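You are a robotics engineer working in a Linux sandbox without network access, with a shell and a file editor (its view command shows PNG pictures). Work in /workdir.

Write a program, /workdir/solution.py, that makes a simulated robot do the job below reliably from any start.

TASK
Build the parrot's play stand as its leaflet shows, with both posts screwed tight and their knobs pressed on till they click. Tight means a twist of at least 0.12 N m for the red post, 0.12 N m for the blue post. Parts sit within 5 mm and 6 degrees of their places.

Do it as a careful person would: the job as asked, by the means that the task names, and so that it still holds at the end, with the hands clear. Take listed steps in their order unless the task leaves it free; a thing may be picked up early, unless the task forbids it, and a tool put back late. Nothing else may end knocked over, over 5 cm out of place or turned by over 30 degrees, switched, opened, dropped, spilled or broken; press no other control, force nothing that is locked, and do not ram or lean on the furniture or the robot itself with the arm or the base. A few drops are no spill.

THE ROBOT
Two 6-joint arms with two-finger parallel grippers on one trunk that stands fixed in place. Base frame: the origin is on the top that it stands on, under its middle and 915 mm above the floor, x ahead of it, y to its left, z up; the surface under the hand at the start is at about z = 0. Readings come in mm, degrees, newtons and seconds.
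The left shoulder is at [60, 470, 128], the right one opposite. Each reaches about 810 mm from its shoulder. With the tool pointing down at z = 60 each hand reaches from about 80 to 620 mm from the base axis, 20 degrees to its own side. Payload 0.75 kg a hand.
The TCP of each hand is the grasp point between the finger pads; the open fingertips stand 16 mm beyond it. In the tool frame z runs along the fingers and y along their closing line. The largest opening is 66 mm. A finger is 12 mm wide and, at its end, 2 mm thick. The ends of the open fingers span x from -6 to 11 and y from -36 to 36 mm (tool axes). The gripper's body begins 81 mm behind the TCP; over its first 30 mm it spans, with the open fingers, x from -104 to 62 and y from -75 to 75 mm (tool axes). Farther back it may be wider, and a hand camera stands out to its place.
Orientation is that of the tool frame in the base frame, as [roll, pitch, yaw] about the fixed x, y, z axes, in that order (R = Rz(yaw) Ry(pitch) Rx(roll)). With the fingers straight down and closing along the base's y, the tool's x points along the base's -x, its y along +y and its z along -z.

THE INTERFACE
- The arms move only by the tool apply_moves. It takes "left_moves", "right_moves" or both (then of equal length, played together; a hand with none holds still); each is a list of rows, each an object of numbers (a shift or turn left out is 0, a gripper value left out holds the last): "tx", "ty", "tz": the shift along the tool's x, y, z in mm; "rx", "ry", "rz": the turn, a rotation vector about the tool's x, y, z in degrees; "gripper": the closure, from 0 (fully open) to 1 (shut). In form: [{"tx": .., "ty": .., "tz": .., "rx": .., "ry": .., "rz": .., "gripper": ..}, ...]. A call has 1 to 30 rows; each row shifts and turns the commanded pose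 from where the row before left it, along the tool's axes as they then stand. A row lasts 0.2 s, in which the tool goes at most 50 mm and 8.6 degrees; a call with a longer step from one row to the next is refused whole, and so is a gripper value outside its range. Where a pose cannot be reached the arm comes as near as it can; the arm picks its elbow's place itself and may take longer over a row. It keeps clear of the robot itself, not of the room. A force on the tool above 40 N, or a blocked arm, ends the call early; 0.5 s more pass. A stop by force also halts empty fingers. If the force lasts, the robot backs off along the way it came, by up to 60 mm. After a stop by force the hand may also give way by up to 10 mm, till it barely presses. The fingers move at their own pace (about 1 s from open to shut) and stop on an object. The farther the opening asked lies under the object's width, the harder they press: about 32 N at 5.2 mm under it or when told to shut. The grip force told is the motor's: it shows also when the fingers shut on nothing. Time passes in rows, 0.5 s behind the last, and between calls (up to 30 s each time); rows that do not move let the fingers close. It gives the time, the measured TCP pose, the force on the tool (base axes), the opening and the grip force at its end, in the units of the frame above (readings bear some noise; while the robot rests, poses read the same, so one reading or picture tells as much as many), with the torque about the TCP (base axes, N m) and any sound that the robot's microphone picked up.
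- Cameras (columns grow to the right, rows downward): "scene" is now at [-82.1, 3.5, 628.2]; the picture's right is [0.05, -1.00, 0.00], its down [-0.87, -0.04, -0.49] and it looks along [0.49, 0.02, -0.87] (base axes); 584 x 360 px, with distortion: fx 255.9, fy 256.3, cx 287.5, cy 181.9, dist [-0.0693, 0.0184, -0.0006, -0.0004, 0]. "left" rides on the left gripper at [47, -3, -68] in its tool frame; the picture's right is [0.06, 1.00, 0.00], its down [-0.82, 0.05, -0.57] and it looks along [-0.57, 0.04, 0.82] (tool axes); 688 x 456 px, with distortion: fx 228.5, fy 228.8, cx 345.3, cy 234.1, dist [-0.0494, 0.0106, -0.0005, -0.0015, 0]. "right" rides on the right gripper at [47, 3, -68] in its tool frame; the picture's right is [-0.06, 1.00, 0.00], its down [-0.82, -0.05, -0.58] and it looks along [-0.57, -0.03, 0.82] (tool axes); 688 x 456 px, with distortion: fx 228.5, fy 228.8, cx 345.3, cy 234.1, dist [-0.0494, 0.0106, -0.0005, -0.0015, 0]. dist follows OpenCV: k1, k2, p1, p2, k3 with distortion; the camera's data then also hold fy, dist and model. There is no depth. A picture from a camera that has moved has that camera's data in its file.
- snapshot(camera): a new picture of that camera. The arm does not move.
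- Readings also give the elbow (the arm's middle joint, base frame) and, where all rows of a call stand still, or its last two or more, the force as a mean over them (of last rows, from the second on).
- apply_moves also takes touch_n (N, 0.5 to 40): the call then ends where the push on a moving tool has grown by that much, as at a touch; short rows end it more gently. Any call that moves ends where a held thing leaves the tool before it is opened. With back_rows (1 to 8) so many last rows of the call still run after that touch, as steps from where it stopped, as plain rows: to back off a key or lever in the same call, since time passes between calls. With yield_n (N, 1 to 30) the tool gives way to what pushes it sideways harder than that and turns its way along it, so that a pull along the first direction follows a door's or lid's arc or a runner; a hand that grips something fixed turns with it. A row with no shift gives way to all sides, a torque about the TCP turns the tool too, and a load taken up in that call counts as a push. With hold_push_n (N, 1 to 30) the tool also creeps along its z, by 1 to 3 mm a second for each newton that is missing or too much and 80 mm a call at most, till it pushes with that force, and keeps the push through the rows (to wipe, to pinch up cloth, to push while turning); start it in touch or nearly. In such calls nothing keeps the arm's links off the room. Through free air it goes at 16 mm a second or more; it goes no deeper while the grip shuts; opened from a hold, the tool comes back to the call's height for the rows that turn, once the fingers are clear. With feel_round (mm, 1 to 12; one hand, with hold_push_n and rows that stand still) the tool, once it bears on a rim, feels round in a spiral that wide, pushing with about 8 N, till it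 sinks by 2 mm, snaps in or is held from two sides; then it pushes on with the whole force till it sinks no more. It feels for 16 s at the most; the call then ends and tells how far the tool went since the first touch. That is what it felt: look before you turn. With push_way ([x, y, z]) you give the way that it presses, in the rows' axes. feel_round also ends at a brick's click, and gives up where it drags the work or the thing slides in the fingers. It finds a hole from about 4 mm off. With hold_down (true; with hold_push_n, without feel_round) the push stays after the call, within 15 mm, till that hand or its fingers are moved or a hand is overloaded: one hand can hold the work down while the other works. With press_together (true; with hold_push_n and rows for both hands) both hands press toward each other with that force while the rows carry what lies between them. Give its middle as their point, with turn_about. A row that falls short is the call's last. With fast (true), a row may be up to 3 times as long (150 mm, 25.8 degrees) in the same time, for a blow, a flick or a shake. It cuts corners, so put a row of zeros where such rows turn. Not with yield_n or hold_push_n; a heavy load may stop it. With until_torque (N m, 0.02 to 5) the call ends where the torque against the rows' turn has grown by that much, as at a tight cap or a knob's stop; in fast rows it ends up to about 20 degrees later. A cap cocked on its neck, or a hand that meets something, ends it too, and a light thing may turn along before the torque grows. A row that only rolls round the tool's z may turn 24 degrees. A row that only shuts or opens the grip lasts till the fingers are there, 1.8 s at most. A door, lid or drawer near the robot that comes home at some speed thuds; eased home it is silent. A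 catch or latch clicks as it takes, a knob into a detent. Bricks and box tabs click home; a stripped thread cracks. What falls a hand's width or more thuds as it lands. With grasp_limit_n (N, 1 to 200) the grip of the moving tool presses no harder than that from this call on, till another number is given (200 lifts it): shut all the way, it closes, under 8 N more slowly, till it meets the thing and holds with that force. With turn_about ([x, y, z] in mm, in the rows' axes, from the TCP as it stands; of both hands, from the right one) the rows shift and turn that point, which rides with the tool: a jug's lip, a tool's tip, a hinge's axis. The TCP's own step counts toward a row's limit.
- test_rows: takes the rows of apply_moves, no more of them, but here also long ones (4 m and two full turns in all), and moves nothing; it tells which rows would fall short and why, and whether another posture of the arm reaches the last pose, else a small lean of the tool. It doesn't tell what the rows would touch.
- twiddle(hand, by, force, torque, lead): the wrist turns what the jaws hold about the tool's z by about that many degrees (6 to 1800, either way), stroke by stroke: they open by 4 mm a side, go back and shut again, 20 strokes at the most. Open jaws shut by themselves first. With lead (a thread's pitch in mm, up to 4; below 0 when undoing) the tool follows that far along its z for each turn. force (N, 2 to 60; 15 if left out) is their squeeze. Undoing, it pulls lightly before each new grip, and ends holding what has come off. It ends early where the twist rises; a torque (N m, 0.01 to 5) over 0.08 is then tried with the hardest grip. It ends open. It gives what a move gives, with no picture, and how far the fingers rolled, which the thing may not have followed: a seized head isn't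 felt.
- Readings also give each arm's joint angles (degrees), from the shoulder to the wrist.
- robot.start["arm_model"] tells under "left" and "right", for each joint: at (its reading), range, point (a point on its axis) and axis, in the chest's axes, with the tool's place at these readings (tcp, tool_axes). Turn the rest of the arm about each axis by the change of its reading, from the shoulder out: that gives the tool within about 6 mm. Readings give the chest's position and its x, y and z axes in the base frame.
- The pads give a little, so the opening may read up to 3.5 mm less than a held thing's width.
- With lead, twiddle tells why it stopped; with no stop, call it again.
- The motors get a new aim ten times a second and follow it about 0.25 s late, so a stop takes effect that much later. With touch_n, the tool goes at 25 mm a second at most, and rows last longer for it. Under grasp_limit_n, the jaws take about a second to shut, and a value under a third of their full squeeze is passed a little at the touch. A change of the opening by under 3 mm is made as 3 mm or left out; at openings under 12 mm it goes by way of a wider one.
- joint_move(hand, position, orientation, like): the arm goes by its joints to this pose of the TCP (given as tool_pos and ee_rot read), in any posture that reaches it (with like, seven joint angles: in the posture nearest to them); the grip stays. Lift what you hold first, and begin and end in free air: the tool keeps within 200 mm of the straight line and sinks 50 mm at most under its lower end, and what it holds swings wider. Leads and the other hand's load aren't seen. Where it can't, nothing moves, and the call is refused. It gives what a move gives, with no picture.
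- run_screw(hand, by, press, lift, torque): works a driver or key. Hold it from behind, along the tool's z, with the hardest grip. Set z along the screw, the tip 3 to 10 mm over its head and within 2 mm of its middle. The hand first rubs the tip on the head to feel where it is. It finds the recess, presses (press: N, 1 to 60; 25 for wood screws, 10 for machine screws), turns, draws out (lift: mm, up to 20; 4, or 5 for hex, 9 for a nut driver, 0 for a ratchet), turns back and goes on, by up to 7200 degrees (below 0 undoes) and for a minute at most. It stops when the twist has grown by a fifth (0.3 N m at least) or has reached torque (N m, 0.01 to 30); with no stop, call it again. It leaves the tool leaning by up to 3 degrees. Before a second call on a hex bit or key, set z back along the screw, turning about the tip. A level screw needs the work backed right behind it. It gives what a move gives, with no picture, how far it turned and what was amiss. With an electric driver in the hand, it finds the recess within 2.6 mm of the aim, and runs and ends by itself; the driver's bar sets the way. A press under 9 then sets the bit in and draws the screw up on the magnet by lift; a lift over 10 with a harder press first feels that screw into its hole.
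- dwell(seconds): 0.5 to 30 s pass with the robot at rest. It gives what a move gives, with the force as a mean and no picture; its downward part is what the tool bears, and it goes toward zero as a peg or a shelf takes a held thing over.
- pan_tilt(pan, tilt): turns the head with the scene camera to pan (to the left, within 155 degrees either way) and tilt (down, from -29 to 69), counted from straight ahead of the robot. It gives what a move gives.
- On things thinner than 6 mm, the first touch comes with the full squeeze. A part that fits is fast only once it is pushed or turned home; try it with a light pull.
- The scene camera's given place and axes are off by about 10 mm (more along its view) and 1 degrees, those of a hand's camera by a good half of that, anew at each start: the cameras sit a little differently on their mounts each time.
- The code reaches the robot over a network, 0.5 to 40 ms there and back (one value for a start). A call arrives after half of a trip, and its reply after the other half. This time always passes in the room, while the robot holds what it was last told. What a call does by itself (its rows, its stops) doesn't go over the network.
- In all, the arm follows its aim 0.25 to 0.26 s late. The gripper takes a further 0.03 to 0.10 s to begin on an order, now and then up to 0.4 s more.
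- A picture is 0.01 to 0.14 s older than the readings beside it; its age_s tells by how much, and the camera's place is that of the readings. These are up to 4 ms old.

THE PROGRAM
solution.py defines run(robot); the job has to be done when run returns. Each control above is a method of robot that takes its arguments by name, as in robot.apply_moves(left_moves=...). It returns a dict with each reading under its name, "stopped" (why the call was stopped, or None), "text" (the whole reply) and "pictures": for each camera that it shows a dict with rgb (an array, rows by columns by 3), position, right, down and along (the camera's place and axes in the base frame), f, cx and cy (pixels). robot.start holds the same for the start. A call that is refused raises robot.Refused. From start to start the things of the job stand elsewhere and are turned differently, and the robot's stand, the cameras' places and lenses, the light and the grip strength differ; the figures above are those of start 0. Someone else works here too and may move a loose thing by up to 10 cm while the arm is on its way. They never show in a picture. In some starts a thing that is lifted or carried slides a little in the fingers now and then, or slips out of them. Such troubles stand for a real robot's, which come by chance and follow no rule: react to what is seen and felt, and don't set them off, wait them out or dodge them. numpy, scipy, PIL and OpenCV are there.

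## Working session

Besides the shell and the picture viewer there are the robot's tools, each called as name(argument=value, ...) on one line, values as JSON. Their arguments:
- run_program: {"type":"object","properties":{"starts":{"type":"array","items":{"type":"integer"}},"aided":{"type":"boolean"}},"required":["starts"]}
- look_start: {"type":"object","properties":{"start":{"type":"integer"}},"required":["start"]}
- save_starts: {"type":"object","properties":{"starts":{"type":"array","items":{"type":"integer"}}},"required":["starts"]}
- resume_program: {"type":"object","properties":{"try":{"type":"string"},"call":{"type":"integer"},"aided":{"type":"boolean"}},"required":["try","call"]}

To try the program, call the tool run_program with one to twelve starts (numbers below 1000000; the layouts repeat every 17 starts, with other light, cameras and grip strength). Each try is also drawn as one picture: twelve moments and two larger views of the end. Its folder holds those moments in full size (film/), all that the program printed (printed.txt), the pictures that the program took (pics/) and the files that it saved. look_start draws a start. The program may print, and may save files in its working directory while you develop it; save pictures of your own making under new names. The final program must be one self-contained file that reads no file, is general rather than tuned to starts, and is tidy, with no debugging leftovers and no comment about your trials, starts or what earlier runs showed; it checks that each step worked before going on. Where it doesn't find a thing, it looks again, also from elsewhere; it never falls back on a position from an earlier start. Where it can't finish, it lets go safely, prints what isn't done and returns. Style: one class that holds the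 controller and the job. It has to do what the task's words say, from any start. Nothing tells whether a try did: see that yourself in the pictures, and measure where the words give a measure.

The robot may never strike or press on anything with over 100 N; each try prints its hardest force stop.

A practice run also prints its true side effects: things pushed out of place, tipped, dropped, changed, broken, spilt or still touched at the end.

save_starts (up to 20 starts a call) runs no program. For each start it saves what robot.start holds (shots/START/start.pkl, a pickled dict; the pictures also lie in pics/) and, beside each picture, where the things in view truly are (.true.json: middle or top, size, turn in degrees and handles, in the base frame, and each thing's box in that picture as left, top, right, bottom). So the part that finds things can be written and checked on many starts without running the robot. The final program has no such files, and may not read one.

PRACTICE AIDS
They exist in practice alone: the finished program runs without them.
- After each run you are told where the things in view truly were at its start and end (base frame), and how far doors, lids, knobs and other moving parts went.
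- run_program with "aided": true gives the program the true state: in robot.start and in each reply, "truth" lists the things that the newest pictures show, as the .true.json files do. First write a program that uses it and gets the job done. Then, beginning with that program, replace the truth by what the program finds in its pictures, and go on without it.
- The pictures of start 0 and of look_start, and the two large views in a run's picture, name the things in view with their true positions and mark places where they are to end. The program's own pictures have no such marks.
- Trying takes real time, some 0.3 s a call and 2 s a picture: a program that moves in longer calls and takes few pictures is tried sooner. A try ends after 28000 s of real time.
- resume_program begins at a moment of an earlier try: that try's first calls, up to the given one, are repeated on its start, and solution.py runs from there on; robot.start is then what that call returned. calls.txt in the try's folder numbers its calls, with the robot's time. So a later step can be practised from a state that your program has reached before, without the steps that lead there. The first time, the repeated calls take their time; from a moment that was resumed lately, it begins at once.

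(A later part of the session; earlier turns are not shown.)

run_program(starts=[1], aided=true)

```text
start 1: the program ran to its end; ended at 19 s after 21 calls; force stops 0; side effects: none; picture: runs/003_start1/film.png
truly, at the start (base frame, mm): play stand base middle [267.0, -90.0, 18.0], turned -90.0 degrees; ladder side middle [362.0, -366.0, 72.0], turned 8.0 degrees; ladder side middle [421.0, -357.0, 72.0], turned 8.0 degrees; ladder rung middle [255.0, -327.0, 12.0], turned -82.0 degrees; ladder rung middle [264.0, -387.0, 12.0], turned -82.0 degrees; ladder rung middle [273.0, -446.0, 12.0], turned -82.0 degrees; ladder rung middle [281.0, -505.0, 12.0], turned -82.0 degrees; treat cup middle [181.0, 324.0, 22.0], turned -91.0 degrees; treat cup middle [179.0, 234.0, 22.0], turned -91.0 degrees; yellow chew ring middle [419.0, -479.0, 13.0], turned -82.0 degrees; green chew ring middle [262.0, 197.0, 13.0], turned -91.0 degrees; perch middle [265.0, 135.0, 14.0], turned -1.0 degrees; red post middle [354.0, 320.0, 111.0], turned -91.0 degrees; red knob middle [267.0, 332.0, 18.0], turned -91.0 degrees; blue post middle [353.0, 245.0, 111.0], turned -91.0 degrees; blue knob middle [265.0, 270.0, 18.0], turned -91.0 degrees
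truly, at the end (base frame, mm): play stand base middle [267.0, -90.0, 18.0], turned -90.0 degrees; ladder side middle [362.0, -366.0, 72.0], turned 8.0 degrees; ladder side middle [421.0, -357.0, 72.0], turned 8.0 degrees; ladder rung middle [255.0, -327.0, 12.0], turned -82.0 degrees; ladder rung middle [264.0, -387.0, 12.0], turned -82.0 degrees; ladder rung middle [273.0, -446.0, 12.0], turned -82.0 degrees; ladder rung middle [281.0, -505.0, 12.0], turned -82.0 degrees; treat cup middle [181.0, 324.0, 22.0], turned -91.0 degrees; treat cup middle [179.0, 234.0, 22.0], turned -91.0 degrees; yellow chew ring middle [419.0, -479.0, 13.0], turned -82.0 degrees; green chew ring middle [262.0, 197.0, 13.0], turned -91.0 degrees; perch middle [265.0, 135.0, 14.0], turned -1.0 degrees; red post middle [354.0, 320.0, 111.0], turned -91.0 degrees; red knob middle [267.0, 332.0, 18.0], turned -91.0 degrees; blue post middle [353.0, 245.0, 111.0], turned -91.0 degrees; blue knob middle [265.0, 270.0, 18.0], turned -91.0 degrees
9 []
clock: 15.2
left_tool_pos: [298.8, 334.5, 263.7]
left_ee_rot: [179.7, -0.8, 179.6]
left_contact_force: [2.9, -2.5, 2.0]
left_torque: [0.05, 0.04, 0.03]
left_opening: 66.0
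left_finger_force: 0.1
left_joint angles: [29.5, -15.1, 0.0, 99.3, 0.2, 96.7, 29.0]
left_elbow: [41.9, 480.1, 433.1]
right_tool_pos: [601.6, -187.2, 120.5]
right_ee_rot: [-178.0, 69.1, -178.2]
right_contact_force: [7.7, 7.3, -2.8]
right_torque: [-0.1, 0.01, -0.07]
right_opening: 66.0
right_finger_force: 0.1
right_joint angles: [38.6, 30.6, 0.0, 92.7, -99.5, 36.6, 117.1]
right_elbow: [219.2, -342.9, 356.0]
right joints allow a turn about the tool's z of: [50.0, -290.0]
chest position: [0.0, -0.1, 128.0]
chest axes: [[1.0, 0.0, 0.0], [0.0, 1.0, 0.0], [0.0, 0.0, 1.0]]
head pan, tilt: [-7.4, 49.8]
SNAP right 0.65 taken
GO right [ 600. -100.  270.] [180.  70. 180.] 0.98 []
clock: 16.8
left_tool_pos: [298.7, 334.5, 263.7]
left_ee_rot: [179.7, -0.8, 179.6]
left_contact_force: [3.2, -2.5, 0.7]
left_torque: [0.08, 0.03, 0.05]
left_opening: 66.0
left_finger_force: 0.1
left_joint angles: [29.5, -15.2, 0.0, 99.4, 0.2, 96.7, 29.0]
left_elbow: [41.9, 480.1, 433.1]
right_tool_pos: [600.8, -102.3, 265.1]
right_ee_rot: [-178.8, 69.6, -179.0]
right_contact_force: [-8.7, -9.3, -3.3]
right_torque: [0.09, -0.08, 0.03]
right_opening: 66.0
right_finger_force: 0.1
right_joint angles: [46.2, 32.5, 0.0, 60.3, -65.0, 48.6, 74.5]
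right_elbow: [206.0, -318.0, 349.0]
right joints allow a turn about the tool's z of: [100.0, -250.0]
chest position: [0.0, -0.1, 128.0]
chest axes: [[1.0, 0.0, 0.0], [0.0, 1.0, 0.0], [0.0, 0.0, 1.0]]
head pan, tilt: [-7.4, 49.8]
SNAP right 0.75 taken
SNAP scene 0.52 taken
GO right [ 450. -200.  330.] [180.  20. 180.] 1.27 []
clock: 18.7
left_tool_pos: [298.6, 334.7, 263.9]
left_ee_rot: [179.7, -0.8, 179.6]
left_contact_force: [2.2, -2.5, 0.7]
left_torque: [0.07, 0.02, 0.05]
left_opening: 66.0
left_finger_force: 0.1
left_joint angles: [29.5, -15.2, 0.0, 99.4, 0.2, 96.7, 29.0]
left_elbow: [41.9, 480.1, 433.1]
right_tool_pos: [450.9, -194.8, 318.6]
right_ee_rot: [-178.6, 19.2, -179.4]
right_contact_force: [-1.9, -0.1, -4.5]
right_torque: [0.02, -0.07, -0.14]
right_opening: 66.0
right_finger_force: 0.0
right_joint angles: [40.7, 18.3, 0.0, 49.6, -13.4, 97.9, 36.7]
right_elbow: [173.9, -372.1, 394.1]
right joints allow a turn about the tool's z of: [130.0, -210.0]
chest position: [0.0, -0.1, 128.0]
chest axes: [[1.0, 0.0, 0.0], [0.0, 1.0, 0.0], [0.0, 0.0, 1.0]]
head pan, tilt: [-7.4, 49.8]
```

```bash
cd /workdir && ls -R runs/003_start1 | head -70; head -50 runs/003_start1/printed.txt; grep -E "^(GO|left_tool|right_tool|left_ee|right_ee)" runs/003_start1/printed.txt; cat runs/003_start1/calls.txt | cut -c1-200
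```

```text
runs/003_start1:
calls.txt
film
film.png
pics
printed.txt
solution.py

runs/003_start1/film:
00_0s.png
01_0s.png
02_7s.png
03_7s.png
04_7s.png
05_12s.png
06_12s.png
07_17s.png
08_17s.png
09_17s.png
10_19s.png
11_19s.png

runs/003_start1/pics:
000_left.json
000_left.png
000_right.json
000_right.png
000_scene.json
000_scene.png
006_right.json
006_right.png
008_right.json
008_right.png
010_right.json
010_right.png
012_right.json
012_right.png
015_right.json
015_right.png
017_right.json
017_right.png
019_right.json
019_right.png
021_right.json
021_right.png
022_scene.json
022_scene.png
/workdir/runs/003_start1 True ['Refused', 'start']
GO left [287.  17. 330.] [180.   0. 180.] 0.58 []
clock: 0.8
left_tool_pos: [287.5, 20.3, 263.2]
left_ee_rot: [179.9, 0.1, 179.6]
left_contact_force: [-3.9, 8.1, -5.1]
left_torque: [-0.53, -0.36, -0.01]
left_opening: 66.0
left_finger_force: 0.0
left_joint angles: [63.2, 42.3, 0.0, 17.0, 0.0, 120.7, 62.7]
left_elbow: [171.1, 250.0, 309.9]
left hand out of reach, approached as far as the arm can: row 1 (row 1: joint 5 at its end (1 is at the shoulder); short by 8.0 mm and 0.0 degrees)
right_tool_pos: [363.4, -336.3, 294.4]
right_ee_rot: [-179.4, -0.9, -179.9]
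right_contact_force: [0.1, -0.3, -0.3]
right_torque: [0.04, 0.0, 0.06]
right_opening: 66.0
right_finger_force: 0.1
right_joint angles: [23.9, -3.4, 0.0, 81.3, -0.2, 103.2, 23.7]
right_elbow: [97.9, -453.0, 431.0]
left joints allow a turn about the tool's z of: [230.0, -110.0]
chest position: [0.0, -0.1, 128.0]
chest axes: [[1.0, 0.0, 0.0], [0.0, 1.0, 0.0], [0.0, 0.0, 1.0]]
head pan, tilt: [-7.4, 49.8]
GO left [300. 330. 330.] [180.   0. 180.] 1.68 []
clock: 3.3
left_tool_pos: [299.4, 333.8, 264.5]
left_ee_rot: [179.7, -0.7, 179.7]
left_contact_force: [4.9, -3.2, 4.0]
left_torque: [0.08, 0.07, 0.08]
left_opening: 66.0
left_finger_force: 0.1
left_joint angles: [29.6, -15.0, 0.0, 99.0, 0.1, 96.8, 29.3]
left_elbow: [43.1, 480.0, 432.9]
right_tool_pos: [363.4, -336.3, 294.4]
right_ee_rot: [-179.4, -0.9, -179.9]
right_contact_force: [-0.9, -0.1, -0.5]
right_torque: [0.04, -0.01, 0.02]
right_opening: 66.0
right_finger_force: 0.0
right_joint angles: [23.9, -3.4, 0.0, 81.3, -0.2, 103.2, 23.7]
right_elbow: [97.9, -453.0, 431.0]
left joints allow a turn about the tool's z of: [200.0, -140.0]
chest position: [0.0, -0.1, 128.0]
chest axes: [[1.0, 0.0, 0.0], [0.0, 1.0, 0.0], [0.0, 0.0, 1.0]]
head pan, tilt: [-7.4, 49.8]
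GO right [ 400. -200.  330.] [180.   0. 180.] 1.02 []
clock: 4.8
left_tool_pos: [299.2, 334.0, 264.1]
left_ee_rot: [179.7, -0.8, 179.6]
GO left [287.  17. 330.] [180.   0. 180.] 0.58 []
left_tool_pos: [287.5, 20.3, 263.2]
left_ee_rot: [179.9, 0.1, 179.6]
right_tool_pos: [363.4, -336.3, 294.4]
right_ee_rot: [-179.4, -0.9, -179.9]
GO left [300. 330. 330.] [180.   0. 180.] 1.68 []
left_tool_pos: [299.4, 333.8, 264.5]
left_ee_rot: [179.7, -0.7, 179.7]
right_tool_pos: [363.4, -336.3, 294.4]
right_ee_rot: [-179.4, -0.9, -179.9]
GO right [ 400. -200.  330.] [180.   0. 180.] 1.02 []
left_tool_pos: [299.2, 334.0, 264.1]
left_ee_rot: [179.7, -0.8, 179.6]
right_tool_pos: [400.1, -201.1, 328.3]
right_ee_rot: [-179.3, -0.4, 180.0]
GO right [ 520. -200.  330.] [180.  50. 180.] 1.25 []
left_tool_pos: [299.2, 334.0, 264.0]
left_ee_rot: [179.7, -0.8, 179.6]
right_tool_pos: [522.7, -199.7, 323.1]
right_ee_rot: [-178.8, 48.8, -179.4]
GO right [ 580. -190.  250.] [180.  70. 180.] 0.73 []
left_tool_pos: [299.1, 334.1, 264.0]
left_ee_rot: [179.7, -0.8, 179.6]
right_tool_pos: [577.9, -186.1, 253.3]
right_ee_rot: [179.7, 69.8, 179.7]
GO right [580. -20. 250.] [180.  70. 180.] 0.92 []
left_tool_pos: [299.0, 334.2, 263.9]
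left_ee_rot: [179.7, -0.8, 179.6]
right_tool_pos: [580.1, -18.7, 244.4]
right_ee_rot: [-177.9, 69.6, -178.0]
GO right [ 600. -190.  190.] [180.  70. 180.] 1.13 []
left_tool_pos: [298.9, 334.3, 263.8]
left_ee_rot: [179.7, -0.8, 179.6]
right_tool_pos: [601.5, -187.4, 178.4]
right_ee_rot: [-178.0, 69.1, -178.2]
GO right [ 600. -100.  190.] [180.  70. 180.] 0.69 []
left_tool_pos: [298.9, 334.3, 263.8]
left_ee_rot: [179.7, -0.8, 179.6]
right_tool_pos: [601.4, -102.1, 183.8]
right_ee_rot: [-178.9, 69.5, -178.9]
GO right [600. -20. 190.] [180.  70. 180.] 0.75 []
left_tool_pos: [298.8, 334.4, 263.8]
left_ee_rot: [179.7, -0.8, 179.6]
right_tool_pos: [601.9, -20.2, 184.0]
right_ee_rot: [-178.2, 69.6, -178.3]
GO right [ 600. -190.  130.] [180.  70. 180.] 1.09 []
left_tool_pos: [298.8, 334.5, 263.7]
left_ee_rot: [179.7, -0.8, 179.6]
right_tool_pos: [601.6, -187.2, 120.5]
right_ee_rot: [-178.0, 69.1, -178.2]
GO right [ 600. -100.  270.] [180.  70. 180.] 0.98 []
left_tool_pos: [298.7, 334.5, 263.7]
left_ee_rot: [179.7, -0.8, 179.6]
right_tool_pos: [600.8, -102.3, 265.1]
right_ee_rot: [-178.8, 69.6, -179.0]
GO right [ 450. -200.  330.] [180.  20. 180.] 1.27 []
left_tool_pos: [298.6, 334.7, 263.9]
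left_ee_rot: [179.7, -0.8, 179.6]
right_tool_pos: [450.9, -194.8, 318.6]
right_ee_rot: [-178.6, 19.2, -179.4]
1 0.8 s apply_moves
2 3.3 s apply_moves
3 4.8 s apply_moves
4 6.8 s apply_moves
5 6.8 s snapshot
6 7.9 s apply_moves
7 7.9 s snapshot
8 9.4 s apply_moves
9 9.4 s snapshot
10 11.2 s apply_moves
11 11.2 s snapshot
12 12.3 s apply_moves
13 12.3 s snapshot
14 13.5 s apply_moves
15 13.5 s snapshot
16 15.2 s apply_moves
17 15.2 s snapshot
18 16.8 s apply_moves
19 16.8 s snapshot
20 16.8 s snapshot
21 18.7 s apply_moves
```

View /workdir/runs/003_start1/film.png

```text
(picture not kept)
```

```bash
cd /workdir && python3 -c "
import cv2,numpy as np
ims=[cv2.imread(f'runs/003_start1/pics/{n}_right.png')[::-1,::-1] for n in ['008','010','012','015','017','021']]
cv2.imwrite('dev/leaf.png',np.vstack([np.hstack(ims[:2]),np.hstack(ims[2:4]),np.hstack(ims[4:])]))
"
```

```text
(no output)
```

View /workdir/dev/leaf.png

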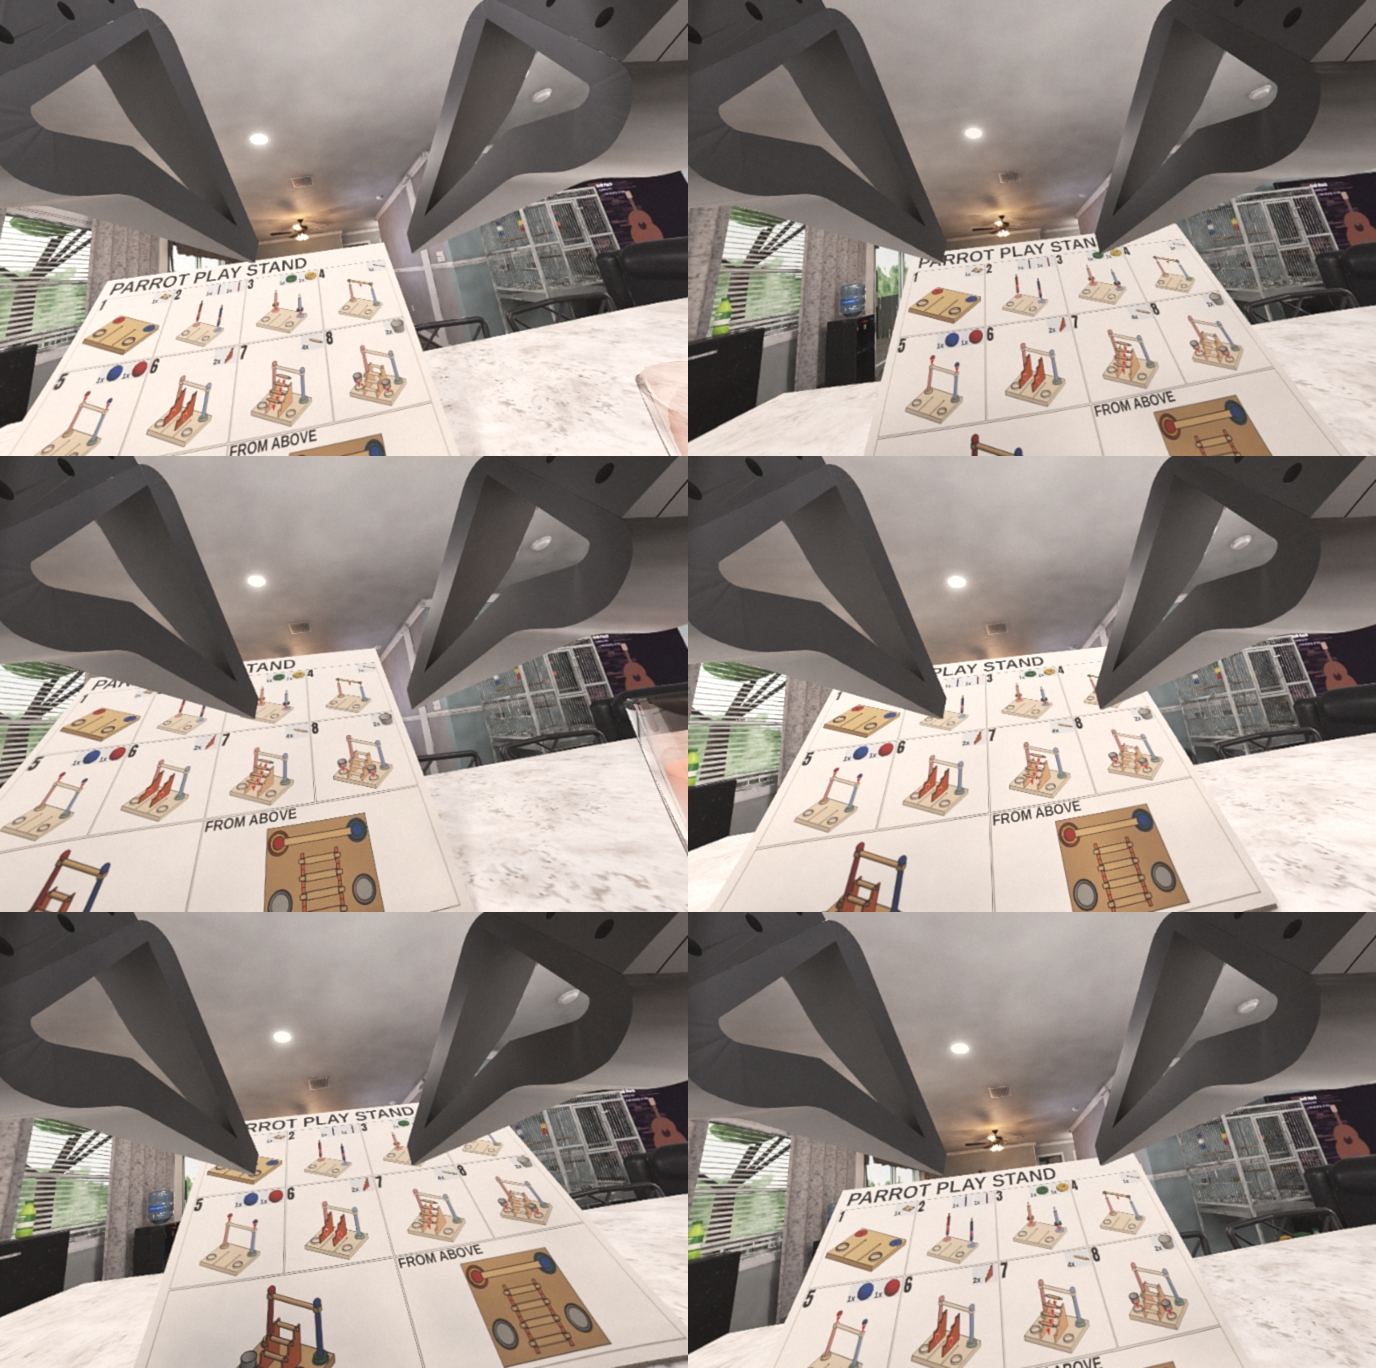

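```bash
cd /workdir && python3 -c "
import cv2,numpy as np
a=cv2.imread('runs/003_start1/pics/021_right.png')[::-1,::-1][255:456,120:520]
b=cv2.imread('runs/003_start1/pics/017_right.png')[::-1,::-1][300:456,200:600]
cv2.imwrite('dev/leaf.png',np.vstack([cv2.resize(x,None,fx=3.5,fy=3.5,interpolation=cv2.INTER_CUBIC) for x in (a,b)]))
"
```

```text
(no output)
```

View /workdir/dev/leaf.png

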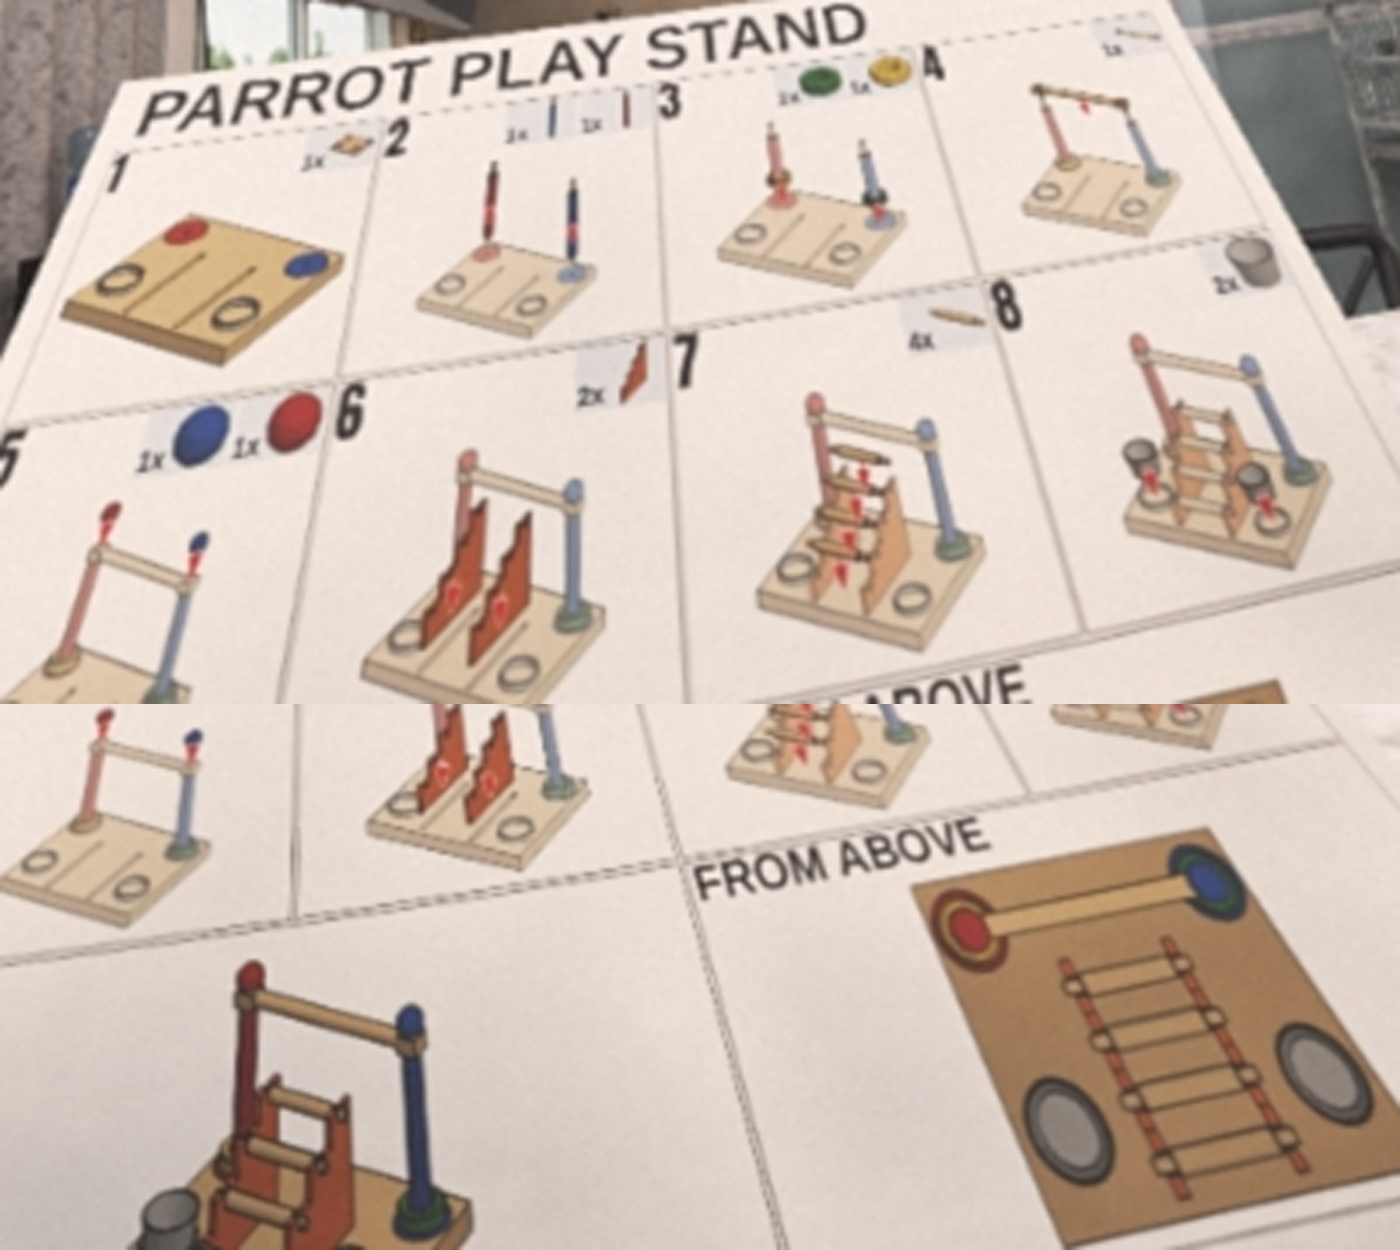

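```bash
cd /workdir && cat > dev/lib.py <<'E'
import numpy as np, time, os, sys, pickle
from scipy.spatial.transform import Rotation as Rot
np.set_printoptions(precision=2, suppress=True, linewidth=160)
def R_of(rpy): return Rot.from_euler('xyz', rpy, degrees=True).as_matrix()
def rz(a): return Rot.from_euler('z', a, degrees=True).as_matrix()
def ry(a): return Rot.from_euler('y', a, degrees=True).as_matrix()
def rx(a): return Rot.from_euler('x', a, degrees=True).as_matrix()
def down(yaw=0, pitch=0, roll=0):
    return rz(yaw) @ ry(-pitch) @ rx(roll) @ np.diag([-1., 1, -1])
class Dev:
    def __init__(s, robot):
        s.robot = robot; s.r = robot.start; s.log=[]
        s.cmd = {h: (np.array(robot.start[h+'_tool_pos']), R_of(robot.start[h+'_ee_rot'])) for h in ('left','right')}
        s.rec('start', robot.start)
    def rec(s, what, r, **kw):
        s.r = r
        s.log.append(dict(what=what, r=r, cmd=dict(s.cmd), **kw))
    def save(s):
        pickle.dump(s.log, open('log.pkl','wb'))
    def rows(s,h,p,R,step=35,ang=8):
        p0, R0 = s.cmd[h]; p = np.array(p, float)
        rv = Rot.from_matrix(R0.T @ R).as_rotvec(degrees=True)
        n = int(max(1, np.ceil(np.linalg.norm(p-p0)/step), np.ceil(np.linalg.norm(rv)/ang)))
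        rows = []; Rc = R0
        for i in range(n):
            t = Rc.T @ (p-p0)/n
            rows.append(dict(tx=t[0], ty=t[1], tz=t[2], rx=rv[0]/n, ry=rv[1]/n, rz=rv[2]/n))
            Rc = Rc @ Rot.from_rotvec(rv/n, degrees=True).as_matrix()
        return rows
    def go(s, h, p, R, grip=None, still=0, step=35, **kw):
        rows = s.rows(h,p,R,step)+[{} for _ in range(still)]
        if grip is not None: rows[0]['gripper']=grip
        r = s.robot.apply_moves(**{h+'_moves': rows}, **kw)
        s.cmd[h] = (np.array(p,float), R)
        s.rec('go', r, hand=h)
        s.show(h,r)
        return r
    def show(s,h,r):
        p,R=s.cmd[h]
        e=Rot.from_matrix(R_of(r[h+'_ee_rot'])@R.T).as_rotvec(degrees=True)
        print(len(s.log)-1,h,'cmd',p,'err',np.array(r[h+'_tool_pos'])-p,e,'F',r[h+'_contact_force'],'q',r[h+'_joint angles'],'open',r[h+'_opening'],r['stopped'])
        for l in r['text'].split('\n'):
            if not l.startswith(('left_','right_','clock','chest','head')) and 'joints allow' not in l: print('    ',l)
    def snap(s,c):
        r = s.robot.snapshot(camera=c)
        last=s.r
        s.log.append(dict(what='snap', r=r, cam=c, last={k:v for k,v in last.items() if k!='pictures'}, cmd=dict(s.cmd)))
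        return r['pictures'][c]
E
cat > solution.py <<'E'
import sys; sys.path.insert(0,'/workdir/dev')
from lib import *
def run(robot):
    d=Dev(robot)
    d.go('left',[287,100,262],down()); d.go('left',[280,330,280],down())
    def views(h,L):
        for x,y,z,yaw,pitch,roll in L:
            d.go(h,[x,y,z],down(yaw,pitch,roll),still=2); d.snap(h)
    print(d.snap('scene').keys(), d.log[-1]['r'].keys())
    views('right',[(300,-200,250,0,0,0),(267,-90,200,0,0,0),(267,-90,130,0,-20,0),(267,-90,100,45,-10,0),(267,-90,100,90,-10,0),(267,-120,90,90,10,0),(320,-190,70,60,0,0),(347,-195,55,0,0,0),(232,-190,60,0,0,0),(200,-150,60,0,20,0),(232,0,70,45,0,0),(330,0,70,45,0,0),(300,-90,130,135,-10,0),
       (280,-400,220,0,0,0),(270,-400,110,0,0,0),(270,-390,50,0,0,0),(270,-440,60,60,0,0),(270,-440,60,-60,0,0),(300,-370,110,8,20,0),(305,-372,110,8,35,0),(300,-370,200,8,10,0),(400,-370,190,8,-20,0),(390,-370,190,90,-10,0),(419,-479,190,45,-10,0),(415,-495,70,0,0,0),(415,-495,200,0,0,0),(300,-380,280,0,0,0)])
    views('left',[(260,230,260,0,0,0),(240,230,150,0,0,0),(200,280,90,0,0,0),(180,234,70,0,0,0),(150,280,70,0,25,0),(262,200,50,0,0,0),(266,300,55,0,0,0),(250,300,60,0,30,0),(280,283,70,0,30,0),(270,283,150,0,45,0),(290,283,210,0,45,0),(330,283,260,0,0,0),(250,135,230,-45,0,0),(200,135,100,-45,0,0),(165,135,55,-90,0,0),(265,135,70,-90,0,0),(165,135,55,0,0,0),(200,135,200,-45,0,0),(267,0,150,-60,0,0),(267,0,80,-60,10,0),(250,100,250,-60,0,0)])
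    d.save()
E
```

```text
(no output)
```

run_program(starts=[1], aided=true)

```text
start 1: the program ran to its end; ended at 100 s after 99 calls; force stops 0; side effects: none; picture: runs/004_start1/film.png
truly, at the start (base frame, mm): play stand base middle [267.0, -90.0, 18.0], turned -90.0 degrees; ladder side middle [362.0, -366.0, 72.0], turned 8.0 degrees; ladder side middle [421.0, -357.0, 72.0], turned 8.0 degrees; ladder rung middle [255.0, -327.0, 12.0], turned -82.0 degrees; ladder rung middle [264.0, -387.0, 12.0], turned -82.0 degrees; ladder rung middle [273.0, -446.0, 12.0], turned -82.0 degrees; ladder rung middle [281.0, -505.0, 12.0], turned -82.0 degrees; treat cup middle [181.0, 324.0, 22.0], turned -91.0 degrees; treat cup middle [179.0, 234.0, 22.0], turned -91.0 degrees; yellow chew ring middle [419.0, -479.0, 13.0], turned -82.0 degrees; green chew ring middle [262.0, 197.0, 13.0], turned -91.0 degrees; perch middle [265.0, 135.0, 14.0], turned -1.0 degrees; red post middle [354.0, 320.0, 111.0], turned -91.0 degrees; red knob middle [267.0, 332.0, 18.0], turned -91.0 degrees; blue post middle [353.0, 245.0, 111.0], turned -91.0 degrees; blue knob middle [265.0, 270.0, 18.0], turned -91.0 degrees
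truly, at the end (base frame, mm): play stand base middle [267.0, -90.0, 18.0], turned -90.0 degrees; ladder side middle [362.0, -366.0, 72.0], turned 8.0 degrees; ladder side middle [421.0, -357.0, 72.0], turned 8.0 degrees; ladder rung middle [255.0, -327.0, 12.0], turned -82.0 degrees; ladder rung middle [264.0, -387.0, 12.0], turned -82.0 degrees; ladder rung middle [273.0, -446.0, 12.0], turned -82.0 degrees; ladder rung middle [281.0, -505.0, 12.0], turned -82.0 degrees; treat cup middle [192.0, 338.0, 22.0], turned -77.0 degrees; treat cup middle [213.0, 250.0, 22.0], turned -77.0 degrees; yellow chew ring middle [419.0, -479.0, 13.0], turned -82.0 degrees; green chew ring middle [301.0, 235.0, 13.0], turned -77.0 degrees; perch middle [320.0, 176.0, 14.0], turned 13.0 degrees; red post middle [361.0, 376.0, 111.0], turned -77.0 degrees; red knob middle [273.0, 366.0, 18.0], turned -77.0 degrees; blue post middle [376.0, 321.0, 111.0], turned -84.0 degrees; blue knob middle [287.0, 306.0, 18.0], turned -77.0 degrees
  70.] err [-0.3 -0.5  2.4] [-0.72 -0.1   0.26] F [1.4, -5.9, -1.0] q [88.5, -21.5, 0.0, 147.3, -30.4, 56.8, 106.4] open 66.0 None
68 left cmd [262. 200.  50.] err [-3.2  4.1  0. ] [-0.4  0.  -0.2] F [-5.5, 4.6, 0.2] q [53.1, 5.0, 0.0, 120.0, 0.3, 54.7, 52.6] open 66.0 None
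70 left cmd [266. 300.  55.] err [-1.8 -5.7 -0.2] [-0.7   0.11 -1.3 ] F [4.2, -7.2, -0.3] q [40.3, -6.2, 0.0, 132.7, 0.8, 53.2, 38.4] open 66.0 None
72 left cmd [250. 300.  60.] err [ 1.4 -1.7  1.7] [-0.78 -0.4   0.25] F [3.8, -3.6, 0.6] q [61.9, -17.4, 0.0, 148.7, -42.2, 41.0, 92.9] open 66.0 None
74 left cmd [280. 283.  70.] err [-3.5  1.  -0.8] [-0.43 -0.2  -0.05] F [-2.5, 3.1, -1.7] q [57.8, -13.6, 0.0, 143.3, -40.6, 40.3, 87.1] open 66.0 None
76 left cmd [270. 283. 150.] err [-1.7  4.9 -4.2] [0.14 0.4  0.34] F [1.0, 1.1, -4.0] q [69.6, -24.7, 0.0, 142.0, -51.5, 57.4, 97.0] open 66.0 None
78 left cmd [290. 283. 210.] err [-2.1  3.6 -4.4] [-0.07  0.4  -0.07] F [-1.1, -0.7, -5.1] q [64.4, -27.9, 0.0, 132.1, -45.7, 62.0, 81.7] open 66.0 None
80 left cmd [330. 283. 260.] err [-3.2  2.1 -0.8] [-0.5  0.4 -0.2] F [-6.6, 2.6, -5.4] q [34.3, -6.4, 0.0, 91.4, 0.7, 95.1, 34.1] open 66.0 None
82 left cmd [250. 135. 230.] err [-2.6  5.2  1.2] [-0.07  0.07  0.3 ] F [-4.0, 6.9, -3.4] q [60.3, 3.9, 0.0, 84.7, 0.1, 91.5, 15.6] open 66.0 None
84 left cmd [200. 135. 100.] err [ 3.3 -0.7  7.2] [-0.85 -0.42 -0.1 ] F [2.0, -1.6, 3.4] q [66.9, 4.8, 0.0, 107.7, 0.0, 66.6, 21.7] open 66.0 None
86 left cmd [165. 135.  55.] err [ 3.1 -1.7  6.4] [-0.8 -0.4  0.6] F [0.5, -1.0, 3.1] q [72.3, 7.0, 0.0, 114.7, -0.2, 57.5, -17.1] open 66.0 None
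88 left cmd [265. 135.  70.] err [-3.7  2.9  2. ] [-0.1  0.1  0.2] F [-3.6, 4.7, -0.1] q [58.7, 12.2, 0.0, 105.0, 0.1, 62.9, -31.2] open 66.0 None
90 left cmd [165. 135.  55.] err [ 2.4 -0.8 -0.3] [-0.   0.  -0.2] F [2.8, -7.4, -1.8] q [72.3, 7.9, 0.0, 114.9, 0.0, 57.2, 72.1] open 66.0 None
92 left cmd [200. 135. 200.] err [-1.5  1.9 -4.7] [ 0.71 -0.   -0.2 ] F [-1.4, -0.1, -4.2] q [67.6, 1.0, 0.0, 95.1, -0.2, 84.6, 22.3] open 66.0 None
94 left cmd [267.   0. 150.] err [-2.3  1.7  2.1] [ 0.19 -0.12  0.1 ] F [-5.7, 12.6, -4.0] q [66.4, 32.6, 0.0, 56.7, -0.1, 90.8, 6.5] open 66.0 None
96 left cmd [267.   0.  80.] err [ 1.7 -0.6 -5.9] [ 0.66  0.26 -0.08] F [4.5, -11.5, -0.8] q [66.5, 28.9, 0.0, 78.8, -1.3, 63.2, 6.8] open 66.0 None
98 left cmd [250. 100. 250.] err [-2.   0.  -2.7] [ 0.74  0.31 -0.  ] F [-1.2, 1.1, -3.5] q [63.1, 12.0, 0.0, 70.8, -0.1, 98.1, 3.1] open 66.0 None
```

```bash
cd /workdir && head -36 runs/004_start1/printed.txt | cut -c1-220; cat > dev/sheet.py <<'E'
import sys,cv2,numpy as np,glob,os
def sheet(files,out,cols=3,scale=1.0):
    ims=[]
    for f in files:
        im=cv2.imread(f); im=cv2.resize(im,(int(688*scale),int(456*scale)),interpolation=cv2.INTER_AREA)
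        cv2.putText(im,os.path.basename(f)[:-4],(5,20),0,0.6,(0,255,255),2); ims.append(im)
    while len(ims)%cols: ims.append(ims[0]*0)
    cv2.imwrite(out,np.vstack([np.hstack(ims[i:i+cols]) for i in range(0,len(ims),cols)]))
if __name__=='__main__':
    fs=sorted(glob.glob(sys.argv[1])); a,b=int(sys.argv[2]),int(sys.argv[3])
    sheet(fs[a:b],sys.argv[4] if len(sys.argv)>4 else 'dev/sheet.png',int(sys.argv[5]) if len(sys.argv)>5 else 3,float(sys.argv[6]) if len(sys.argv)>6 else 1)
E
python3 dev/sheet.py 'runs/004_start1/pics/*_left.png' 1 22 dev/s1.png 4 0.62;  python3 dev/sheet.py 'runs/004_start1/pics/*_right.png' 1 28 dev/s2.png 4 0.62
```

```text
1 left cmd [287. 100. 262.] err [ 0.5 -2.7 -4.6] [ 0.4  0.4 -0.1] F [6.0, -10.0, 4.4] q [58.5, 16.9, 0.0, 61.6, 0.2, 102.0, 58.4] open 66.0 None
2 left cmd [280. 330. 280.] err [ 0.2 -0.4  0.4] [-0.7  0.1  0.1] F [4.5, -3.3, 3.7] q [32.0, -17.9, 0.0, 98.6, 0.7, 99.1, 32.2] open 66.0 None
dict_keys(['position', 'right', 'down', 'along', 'f', 'cx', 'cy', 'fy', 'dist', 'model', 'age_s', 'rgb']) dict_keys(['stopped', 'text', 'taken', 'truth', 'pictures'])
4 right cmd [ 300. -200.  250.] err [-0.2 -1.5  1.2] [-0.3 -0.1  0.1] F [0.5, -2.8, 0.0] q [48.4, 0.4, 0.0, 85.1, -0.2, 94.7, 48.2] open 66.0 None
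6 right cmd [267. -90. 200.] err [ 1.8 -4.  -1.3] [-1.  -0.2  0.2] F [-4.3, -8.3, -3.9] q [61.3, 14.5, 0.0, 76.5, -0.6, 89.8, 61.0] open 66.0 None
8 right cmd [267. -90. 130.] err [1.9 1.4 1.2] [-0.19 -0.8  -0.03] F [0.2, 0.3, 2.5] q [54.3, 23.9, 0.0, 77.3, 15.4, 90.4, 52.8] open 66.0 None
10 right cmd [267. -90. 100.] err [ 4.7  0.4 -2.1] [-0.63 -0.34 -0.88] F [2.5, 4.3, 2.8] q [60.0, 25.0, 0.0, 80.5, 2.1, 84.5, 15.4] open 66.0 None
12 right cmd [267. -90. 100.] err [ 5.  -1.2 -6.6] [-1.1  -0.09 -0.78] F [4.8, 7.8, 0.3] q [63.1, 25.0, 0.0, 81.5, -5.0, 83.5, -25.2] open 66.0 None
14 right cmd [ 267. -120.   90.] err [ 2.3  0.6 -6.1] [-0.9  -0.1  -0.12] F [4.4, 7.4, -1.1] q [56.8, 10.2, 0.0, 105.7, 5.8, 56.6, -36.0] open 66.0 None
16 right cmd [ 320. -190.   70.] err [0.6 2.1 1.7] [-0.07 -0.53  0.4 ] F [-0.5, -0.8, 1.0] q [47.5, 11.3, 0.0, 106.4, -0.6, 62.1, -12.7] open 66.0 None
18 right cmd [ 347. -195.   55.] err [-3.4 -1.6 -0.3] [-0.6 -0.1  0.7] F [-6.3, -4.8, -0.3] q [44.2, 14.9, 0.0, 104.8, -0.5, 60.8, 43.7] open 66.0 None
20 right cmd [ 232. -190.   60.] err [ 5.8  0.  -2.2] [-0.7 -0.3  0.1] F [6.4, 6.1, -1.0] q [58.0, 4.4, 0.0, 118.9, -0.8, 57.1, 58.2] open 66.0 None
22 right cmd [ 200. -150.   60.] err [4.4 0.  0.8] [-0.09 -0.4  -0.13] F [0.3, -1.7, 1.8] q [76.8, 4.8, 0.0, 120.6, -25.3, 52.7, 92.1] open 66.0 None
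24 right cmd [232.   0.  70.] err [-0.4 -3.8 -3.7] [-0.99 -0.42  0.  ] F [-4.3, -10.8, -0.3] q [70.1, 32.4, 0.0, 73.7, -0.7, 74.7, 25.2] open 66.0 None
26 right cmd [330.   0.  70.] err [ 0.9 -1.1 -4.2] [-0.92 -0.21 -0.3 ] F [-7.1, -12.2, -2.1] q [60.2, 42.6, 0.0, 55.5, -0.6, 82.6, 15.5] open 66.0 None
28 right cmd [300. -90. 130.] err [ 4.  -0.6 -8.6] [-0.91 -0.08 -0.41] F [3.5, 6.4, 0.1] q [61.7, 22.5, 0.0, 80.0, -10.2, 81.5, -71.2] open 66.0 None
30 right cmd [ 280. -400.  220.] err [ 1.4  0.6 -0.2] [ 0.1 -0.3  0.7] F [5.7, 2.5, 1.9] q [17.7, -24.1, 0.0, 115.4, 0.0, 88.5, 17.0] open 66.0 None
32 right cmd [ 270. -400.  110.] err [ 3.  -2.5  2. ] [ 0.2 -0.7  0.1] F [1.7, -1.8, 3.2] q [17.6, -21.7, 0.0, 134.6, 0.0, 66.3, 17.4] open 66.0 None
34 right cmd [ 270. -390.   50.] err [ 3.  -0.4  3.2] [ 0.3 -0.7  0.1] F [1.2, -1.8, 4.2] q [20.5, -14.0, 0.0, 141.0, 0.0, 52.3, 20.3] open 66.0 None
36 right cmd [ 270. -440.   60.] err [ 0.9  2.5 -2. ] [ 0.14  0.04 -0.1 ] F [3.9, 1.5, -1.8] q [8.6, -16.9, 0.0, 142.5, 0.2, 54.4, -51.4] open 66.0 None
38 right cmd [ 270. -440.   60.] err [ 1.1  1.2 -1.1] [ 0.32 -0.16  0.2 ] F [1.7, -0.3, 1.1] q [8.1, -17.3, 0.0, 142.6, 0.4, 54.5, 67.6] open 66.0 None
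40 right cmd [ 300. -370.  110.] err [-3.1 -4.4 -5.6] [-0.31  0.87 -0.57] F [-1.6, -1.3, -3.9] q [27.0, -25.7, 0.0, 141.6, -8.9, 46.4, 24.7] open 66.0 None
42 right cmd [ 305. -372.  110.] err [ 2.5 -1.5  0.2] [ 0.26 -0.07 -0.23] F [5.3, 1.1, 2.2] q [31.0, -32.1, 0.0, 150.0, -25.1, 31.7, 41.1] open 66.0 None
44 right cmd [ 300. -370.  200.] err [-1.9 -1.  -3.6] [ 0.11 -0.09  0.22] F [-5.1, -0.7, -4.7] q [24.7, -25.3, 0.0, 121.3, -2.9, 74.3, 17.1] open 66.0 None
46 right cmd [ 400. -370.  190.] err [-1.5 -0.6 -2.3] [-0.13  0.28 -0.27] F [-9.3, -0.8, -3.4] q [15.0, 12.6, 0.0, 83.7, 2.5, 103.9, 7.4] open 66.0 None
48 right cmd [ 390. -370.  190.] err [ 3.5 -1.4 -3.1] [ 0.2   0.2  -0.73] F [7.8, 2.8, 1.5] q [21.6, 0.7, 0.0, 97.6, -9.0, 85.7, -66.7] open 66.0 None
50 right cmd [ 419. -479.  190.] err [-1.6  1.8 -1.5] [0.63 0.35 0.68] F [-6.1, -0.6, -2.3] q [2.3, 5.0, 0.0, 91.9, -6.2, 90.7, -43.1] open 66.0 None
52 right cmd [ 415. -495.   70.] err [3.5 2.5 1.8] [ 0.5 -0.4  0.4] F [1.3, 0.9, 2.9] q [-3.9, 7.2, 0.0, 112.1, 0.6, 60.4, -4.7] open 66.0 None
54 right cmd [ 415. -495.  200.] err [ -2.    1.8 -10.3] [0.8  1.4  0.39] F [-0.8, 0.8, -4.4] q [-4.1, 0.4, 0.0, 97.0, 0.7, 84.1, -4.7] open 66.0 None
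56 right cmd [ 300. -380.  280.] err [-0.7 -2.4 -6.3] [ 0.   1.  -0.2] F [0.0, -1.9, -4.7] q [19.8, -18.6, 0.0, 100.6, 0.3, 99.0, 20.0] open 66.0 None
58 left cmd [260. 230. 260.] err [-1.6  6.2  0.4] [-0.3  0.5 -0.1] F [-3.7, 4.5, -4.0] q [49.3, -9.7, 0.0, 94.6, 0.6, 95.2, 49.2] open 66.0 None
60 left cmd [240. 230. 150.] err [1.3 1.1 4.9] [-1.  -0.2  0.1] F [2.4, -0.7, 4.2] q [52.5, -9.9, 0.0, 115.2, 0.5, 73.8, 52.3] open 66.0 None
62 left cmd [200. 280.  90.] err [ 1.3 -0.5  2.2] [-0.6  0.1  0.1] F [4.3, -4.5, 0.8] q [53.1, -16.7, 0.0, 134.6, 0.5, 61.6, 52.9] open 66.0 None
64 left cmd [180. 234.  70.] err [-1.9  5.1  1.2] [-0.2  0.1  0. ] F [-2.1, 5.6, -1.4] q [62.7, -9.9, 0.0, 132.8, 0.3, 57.0, 62.4] open 66.0 None
66 left cmd [150. 280.  70.] err [-0.3 -0.5  2.4] [-0.72 -0.1   0.26] F [1.4, -5.9, -1.0] q [88.5, -21.5, 0.0, 147.3, -30.4, 56.8, 106.4] open 66.0 None
68 left cmd [262. 200.  50.] err [-3.2  4.1  0. ] [-0.4  0.  -0.2] F [-5.5, 4.6, 0.2] q [53.1, 5.0, 0.0, 120.0, 0.3, 54.7, 52.6] open 66.0 None
```

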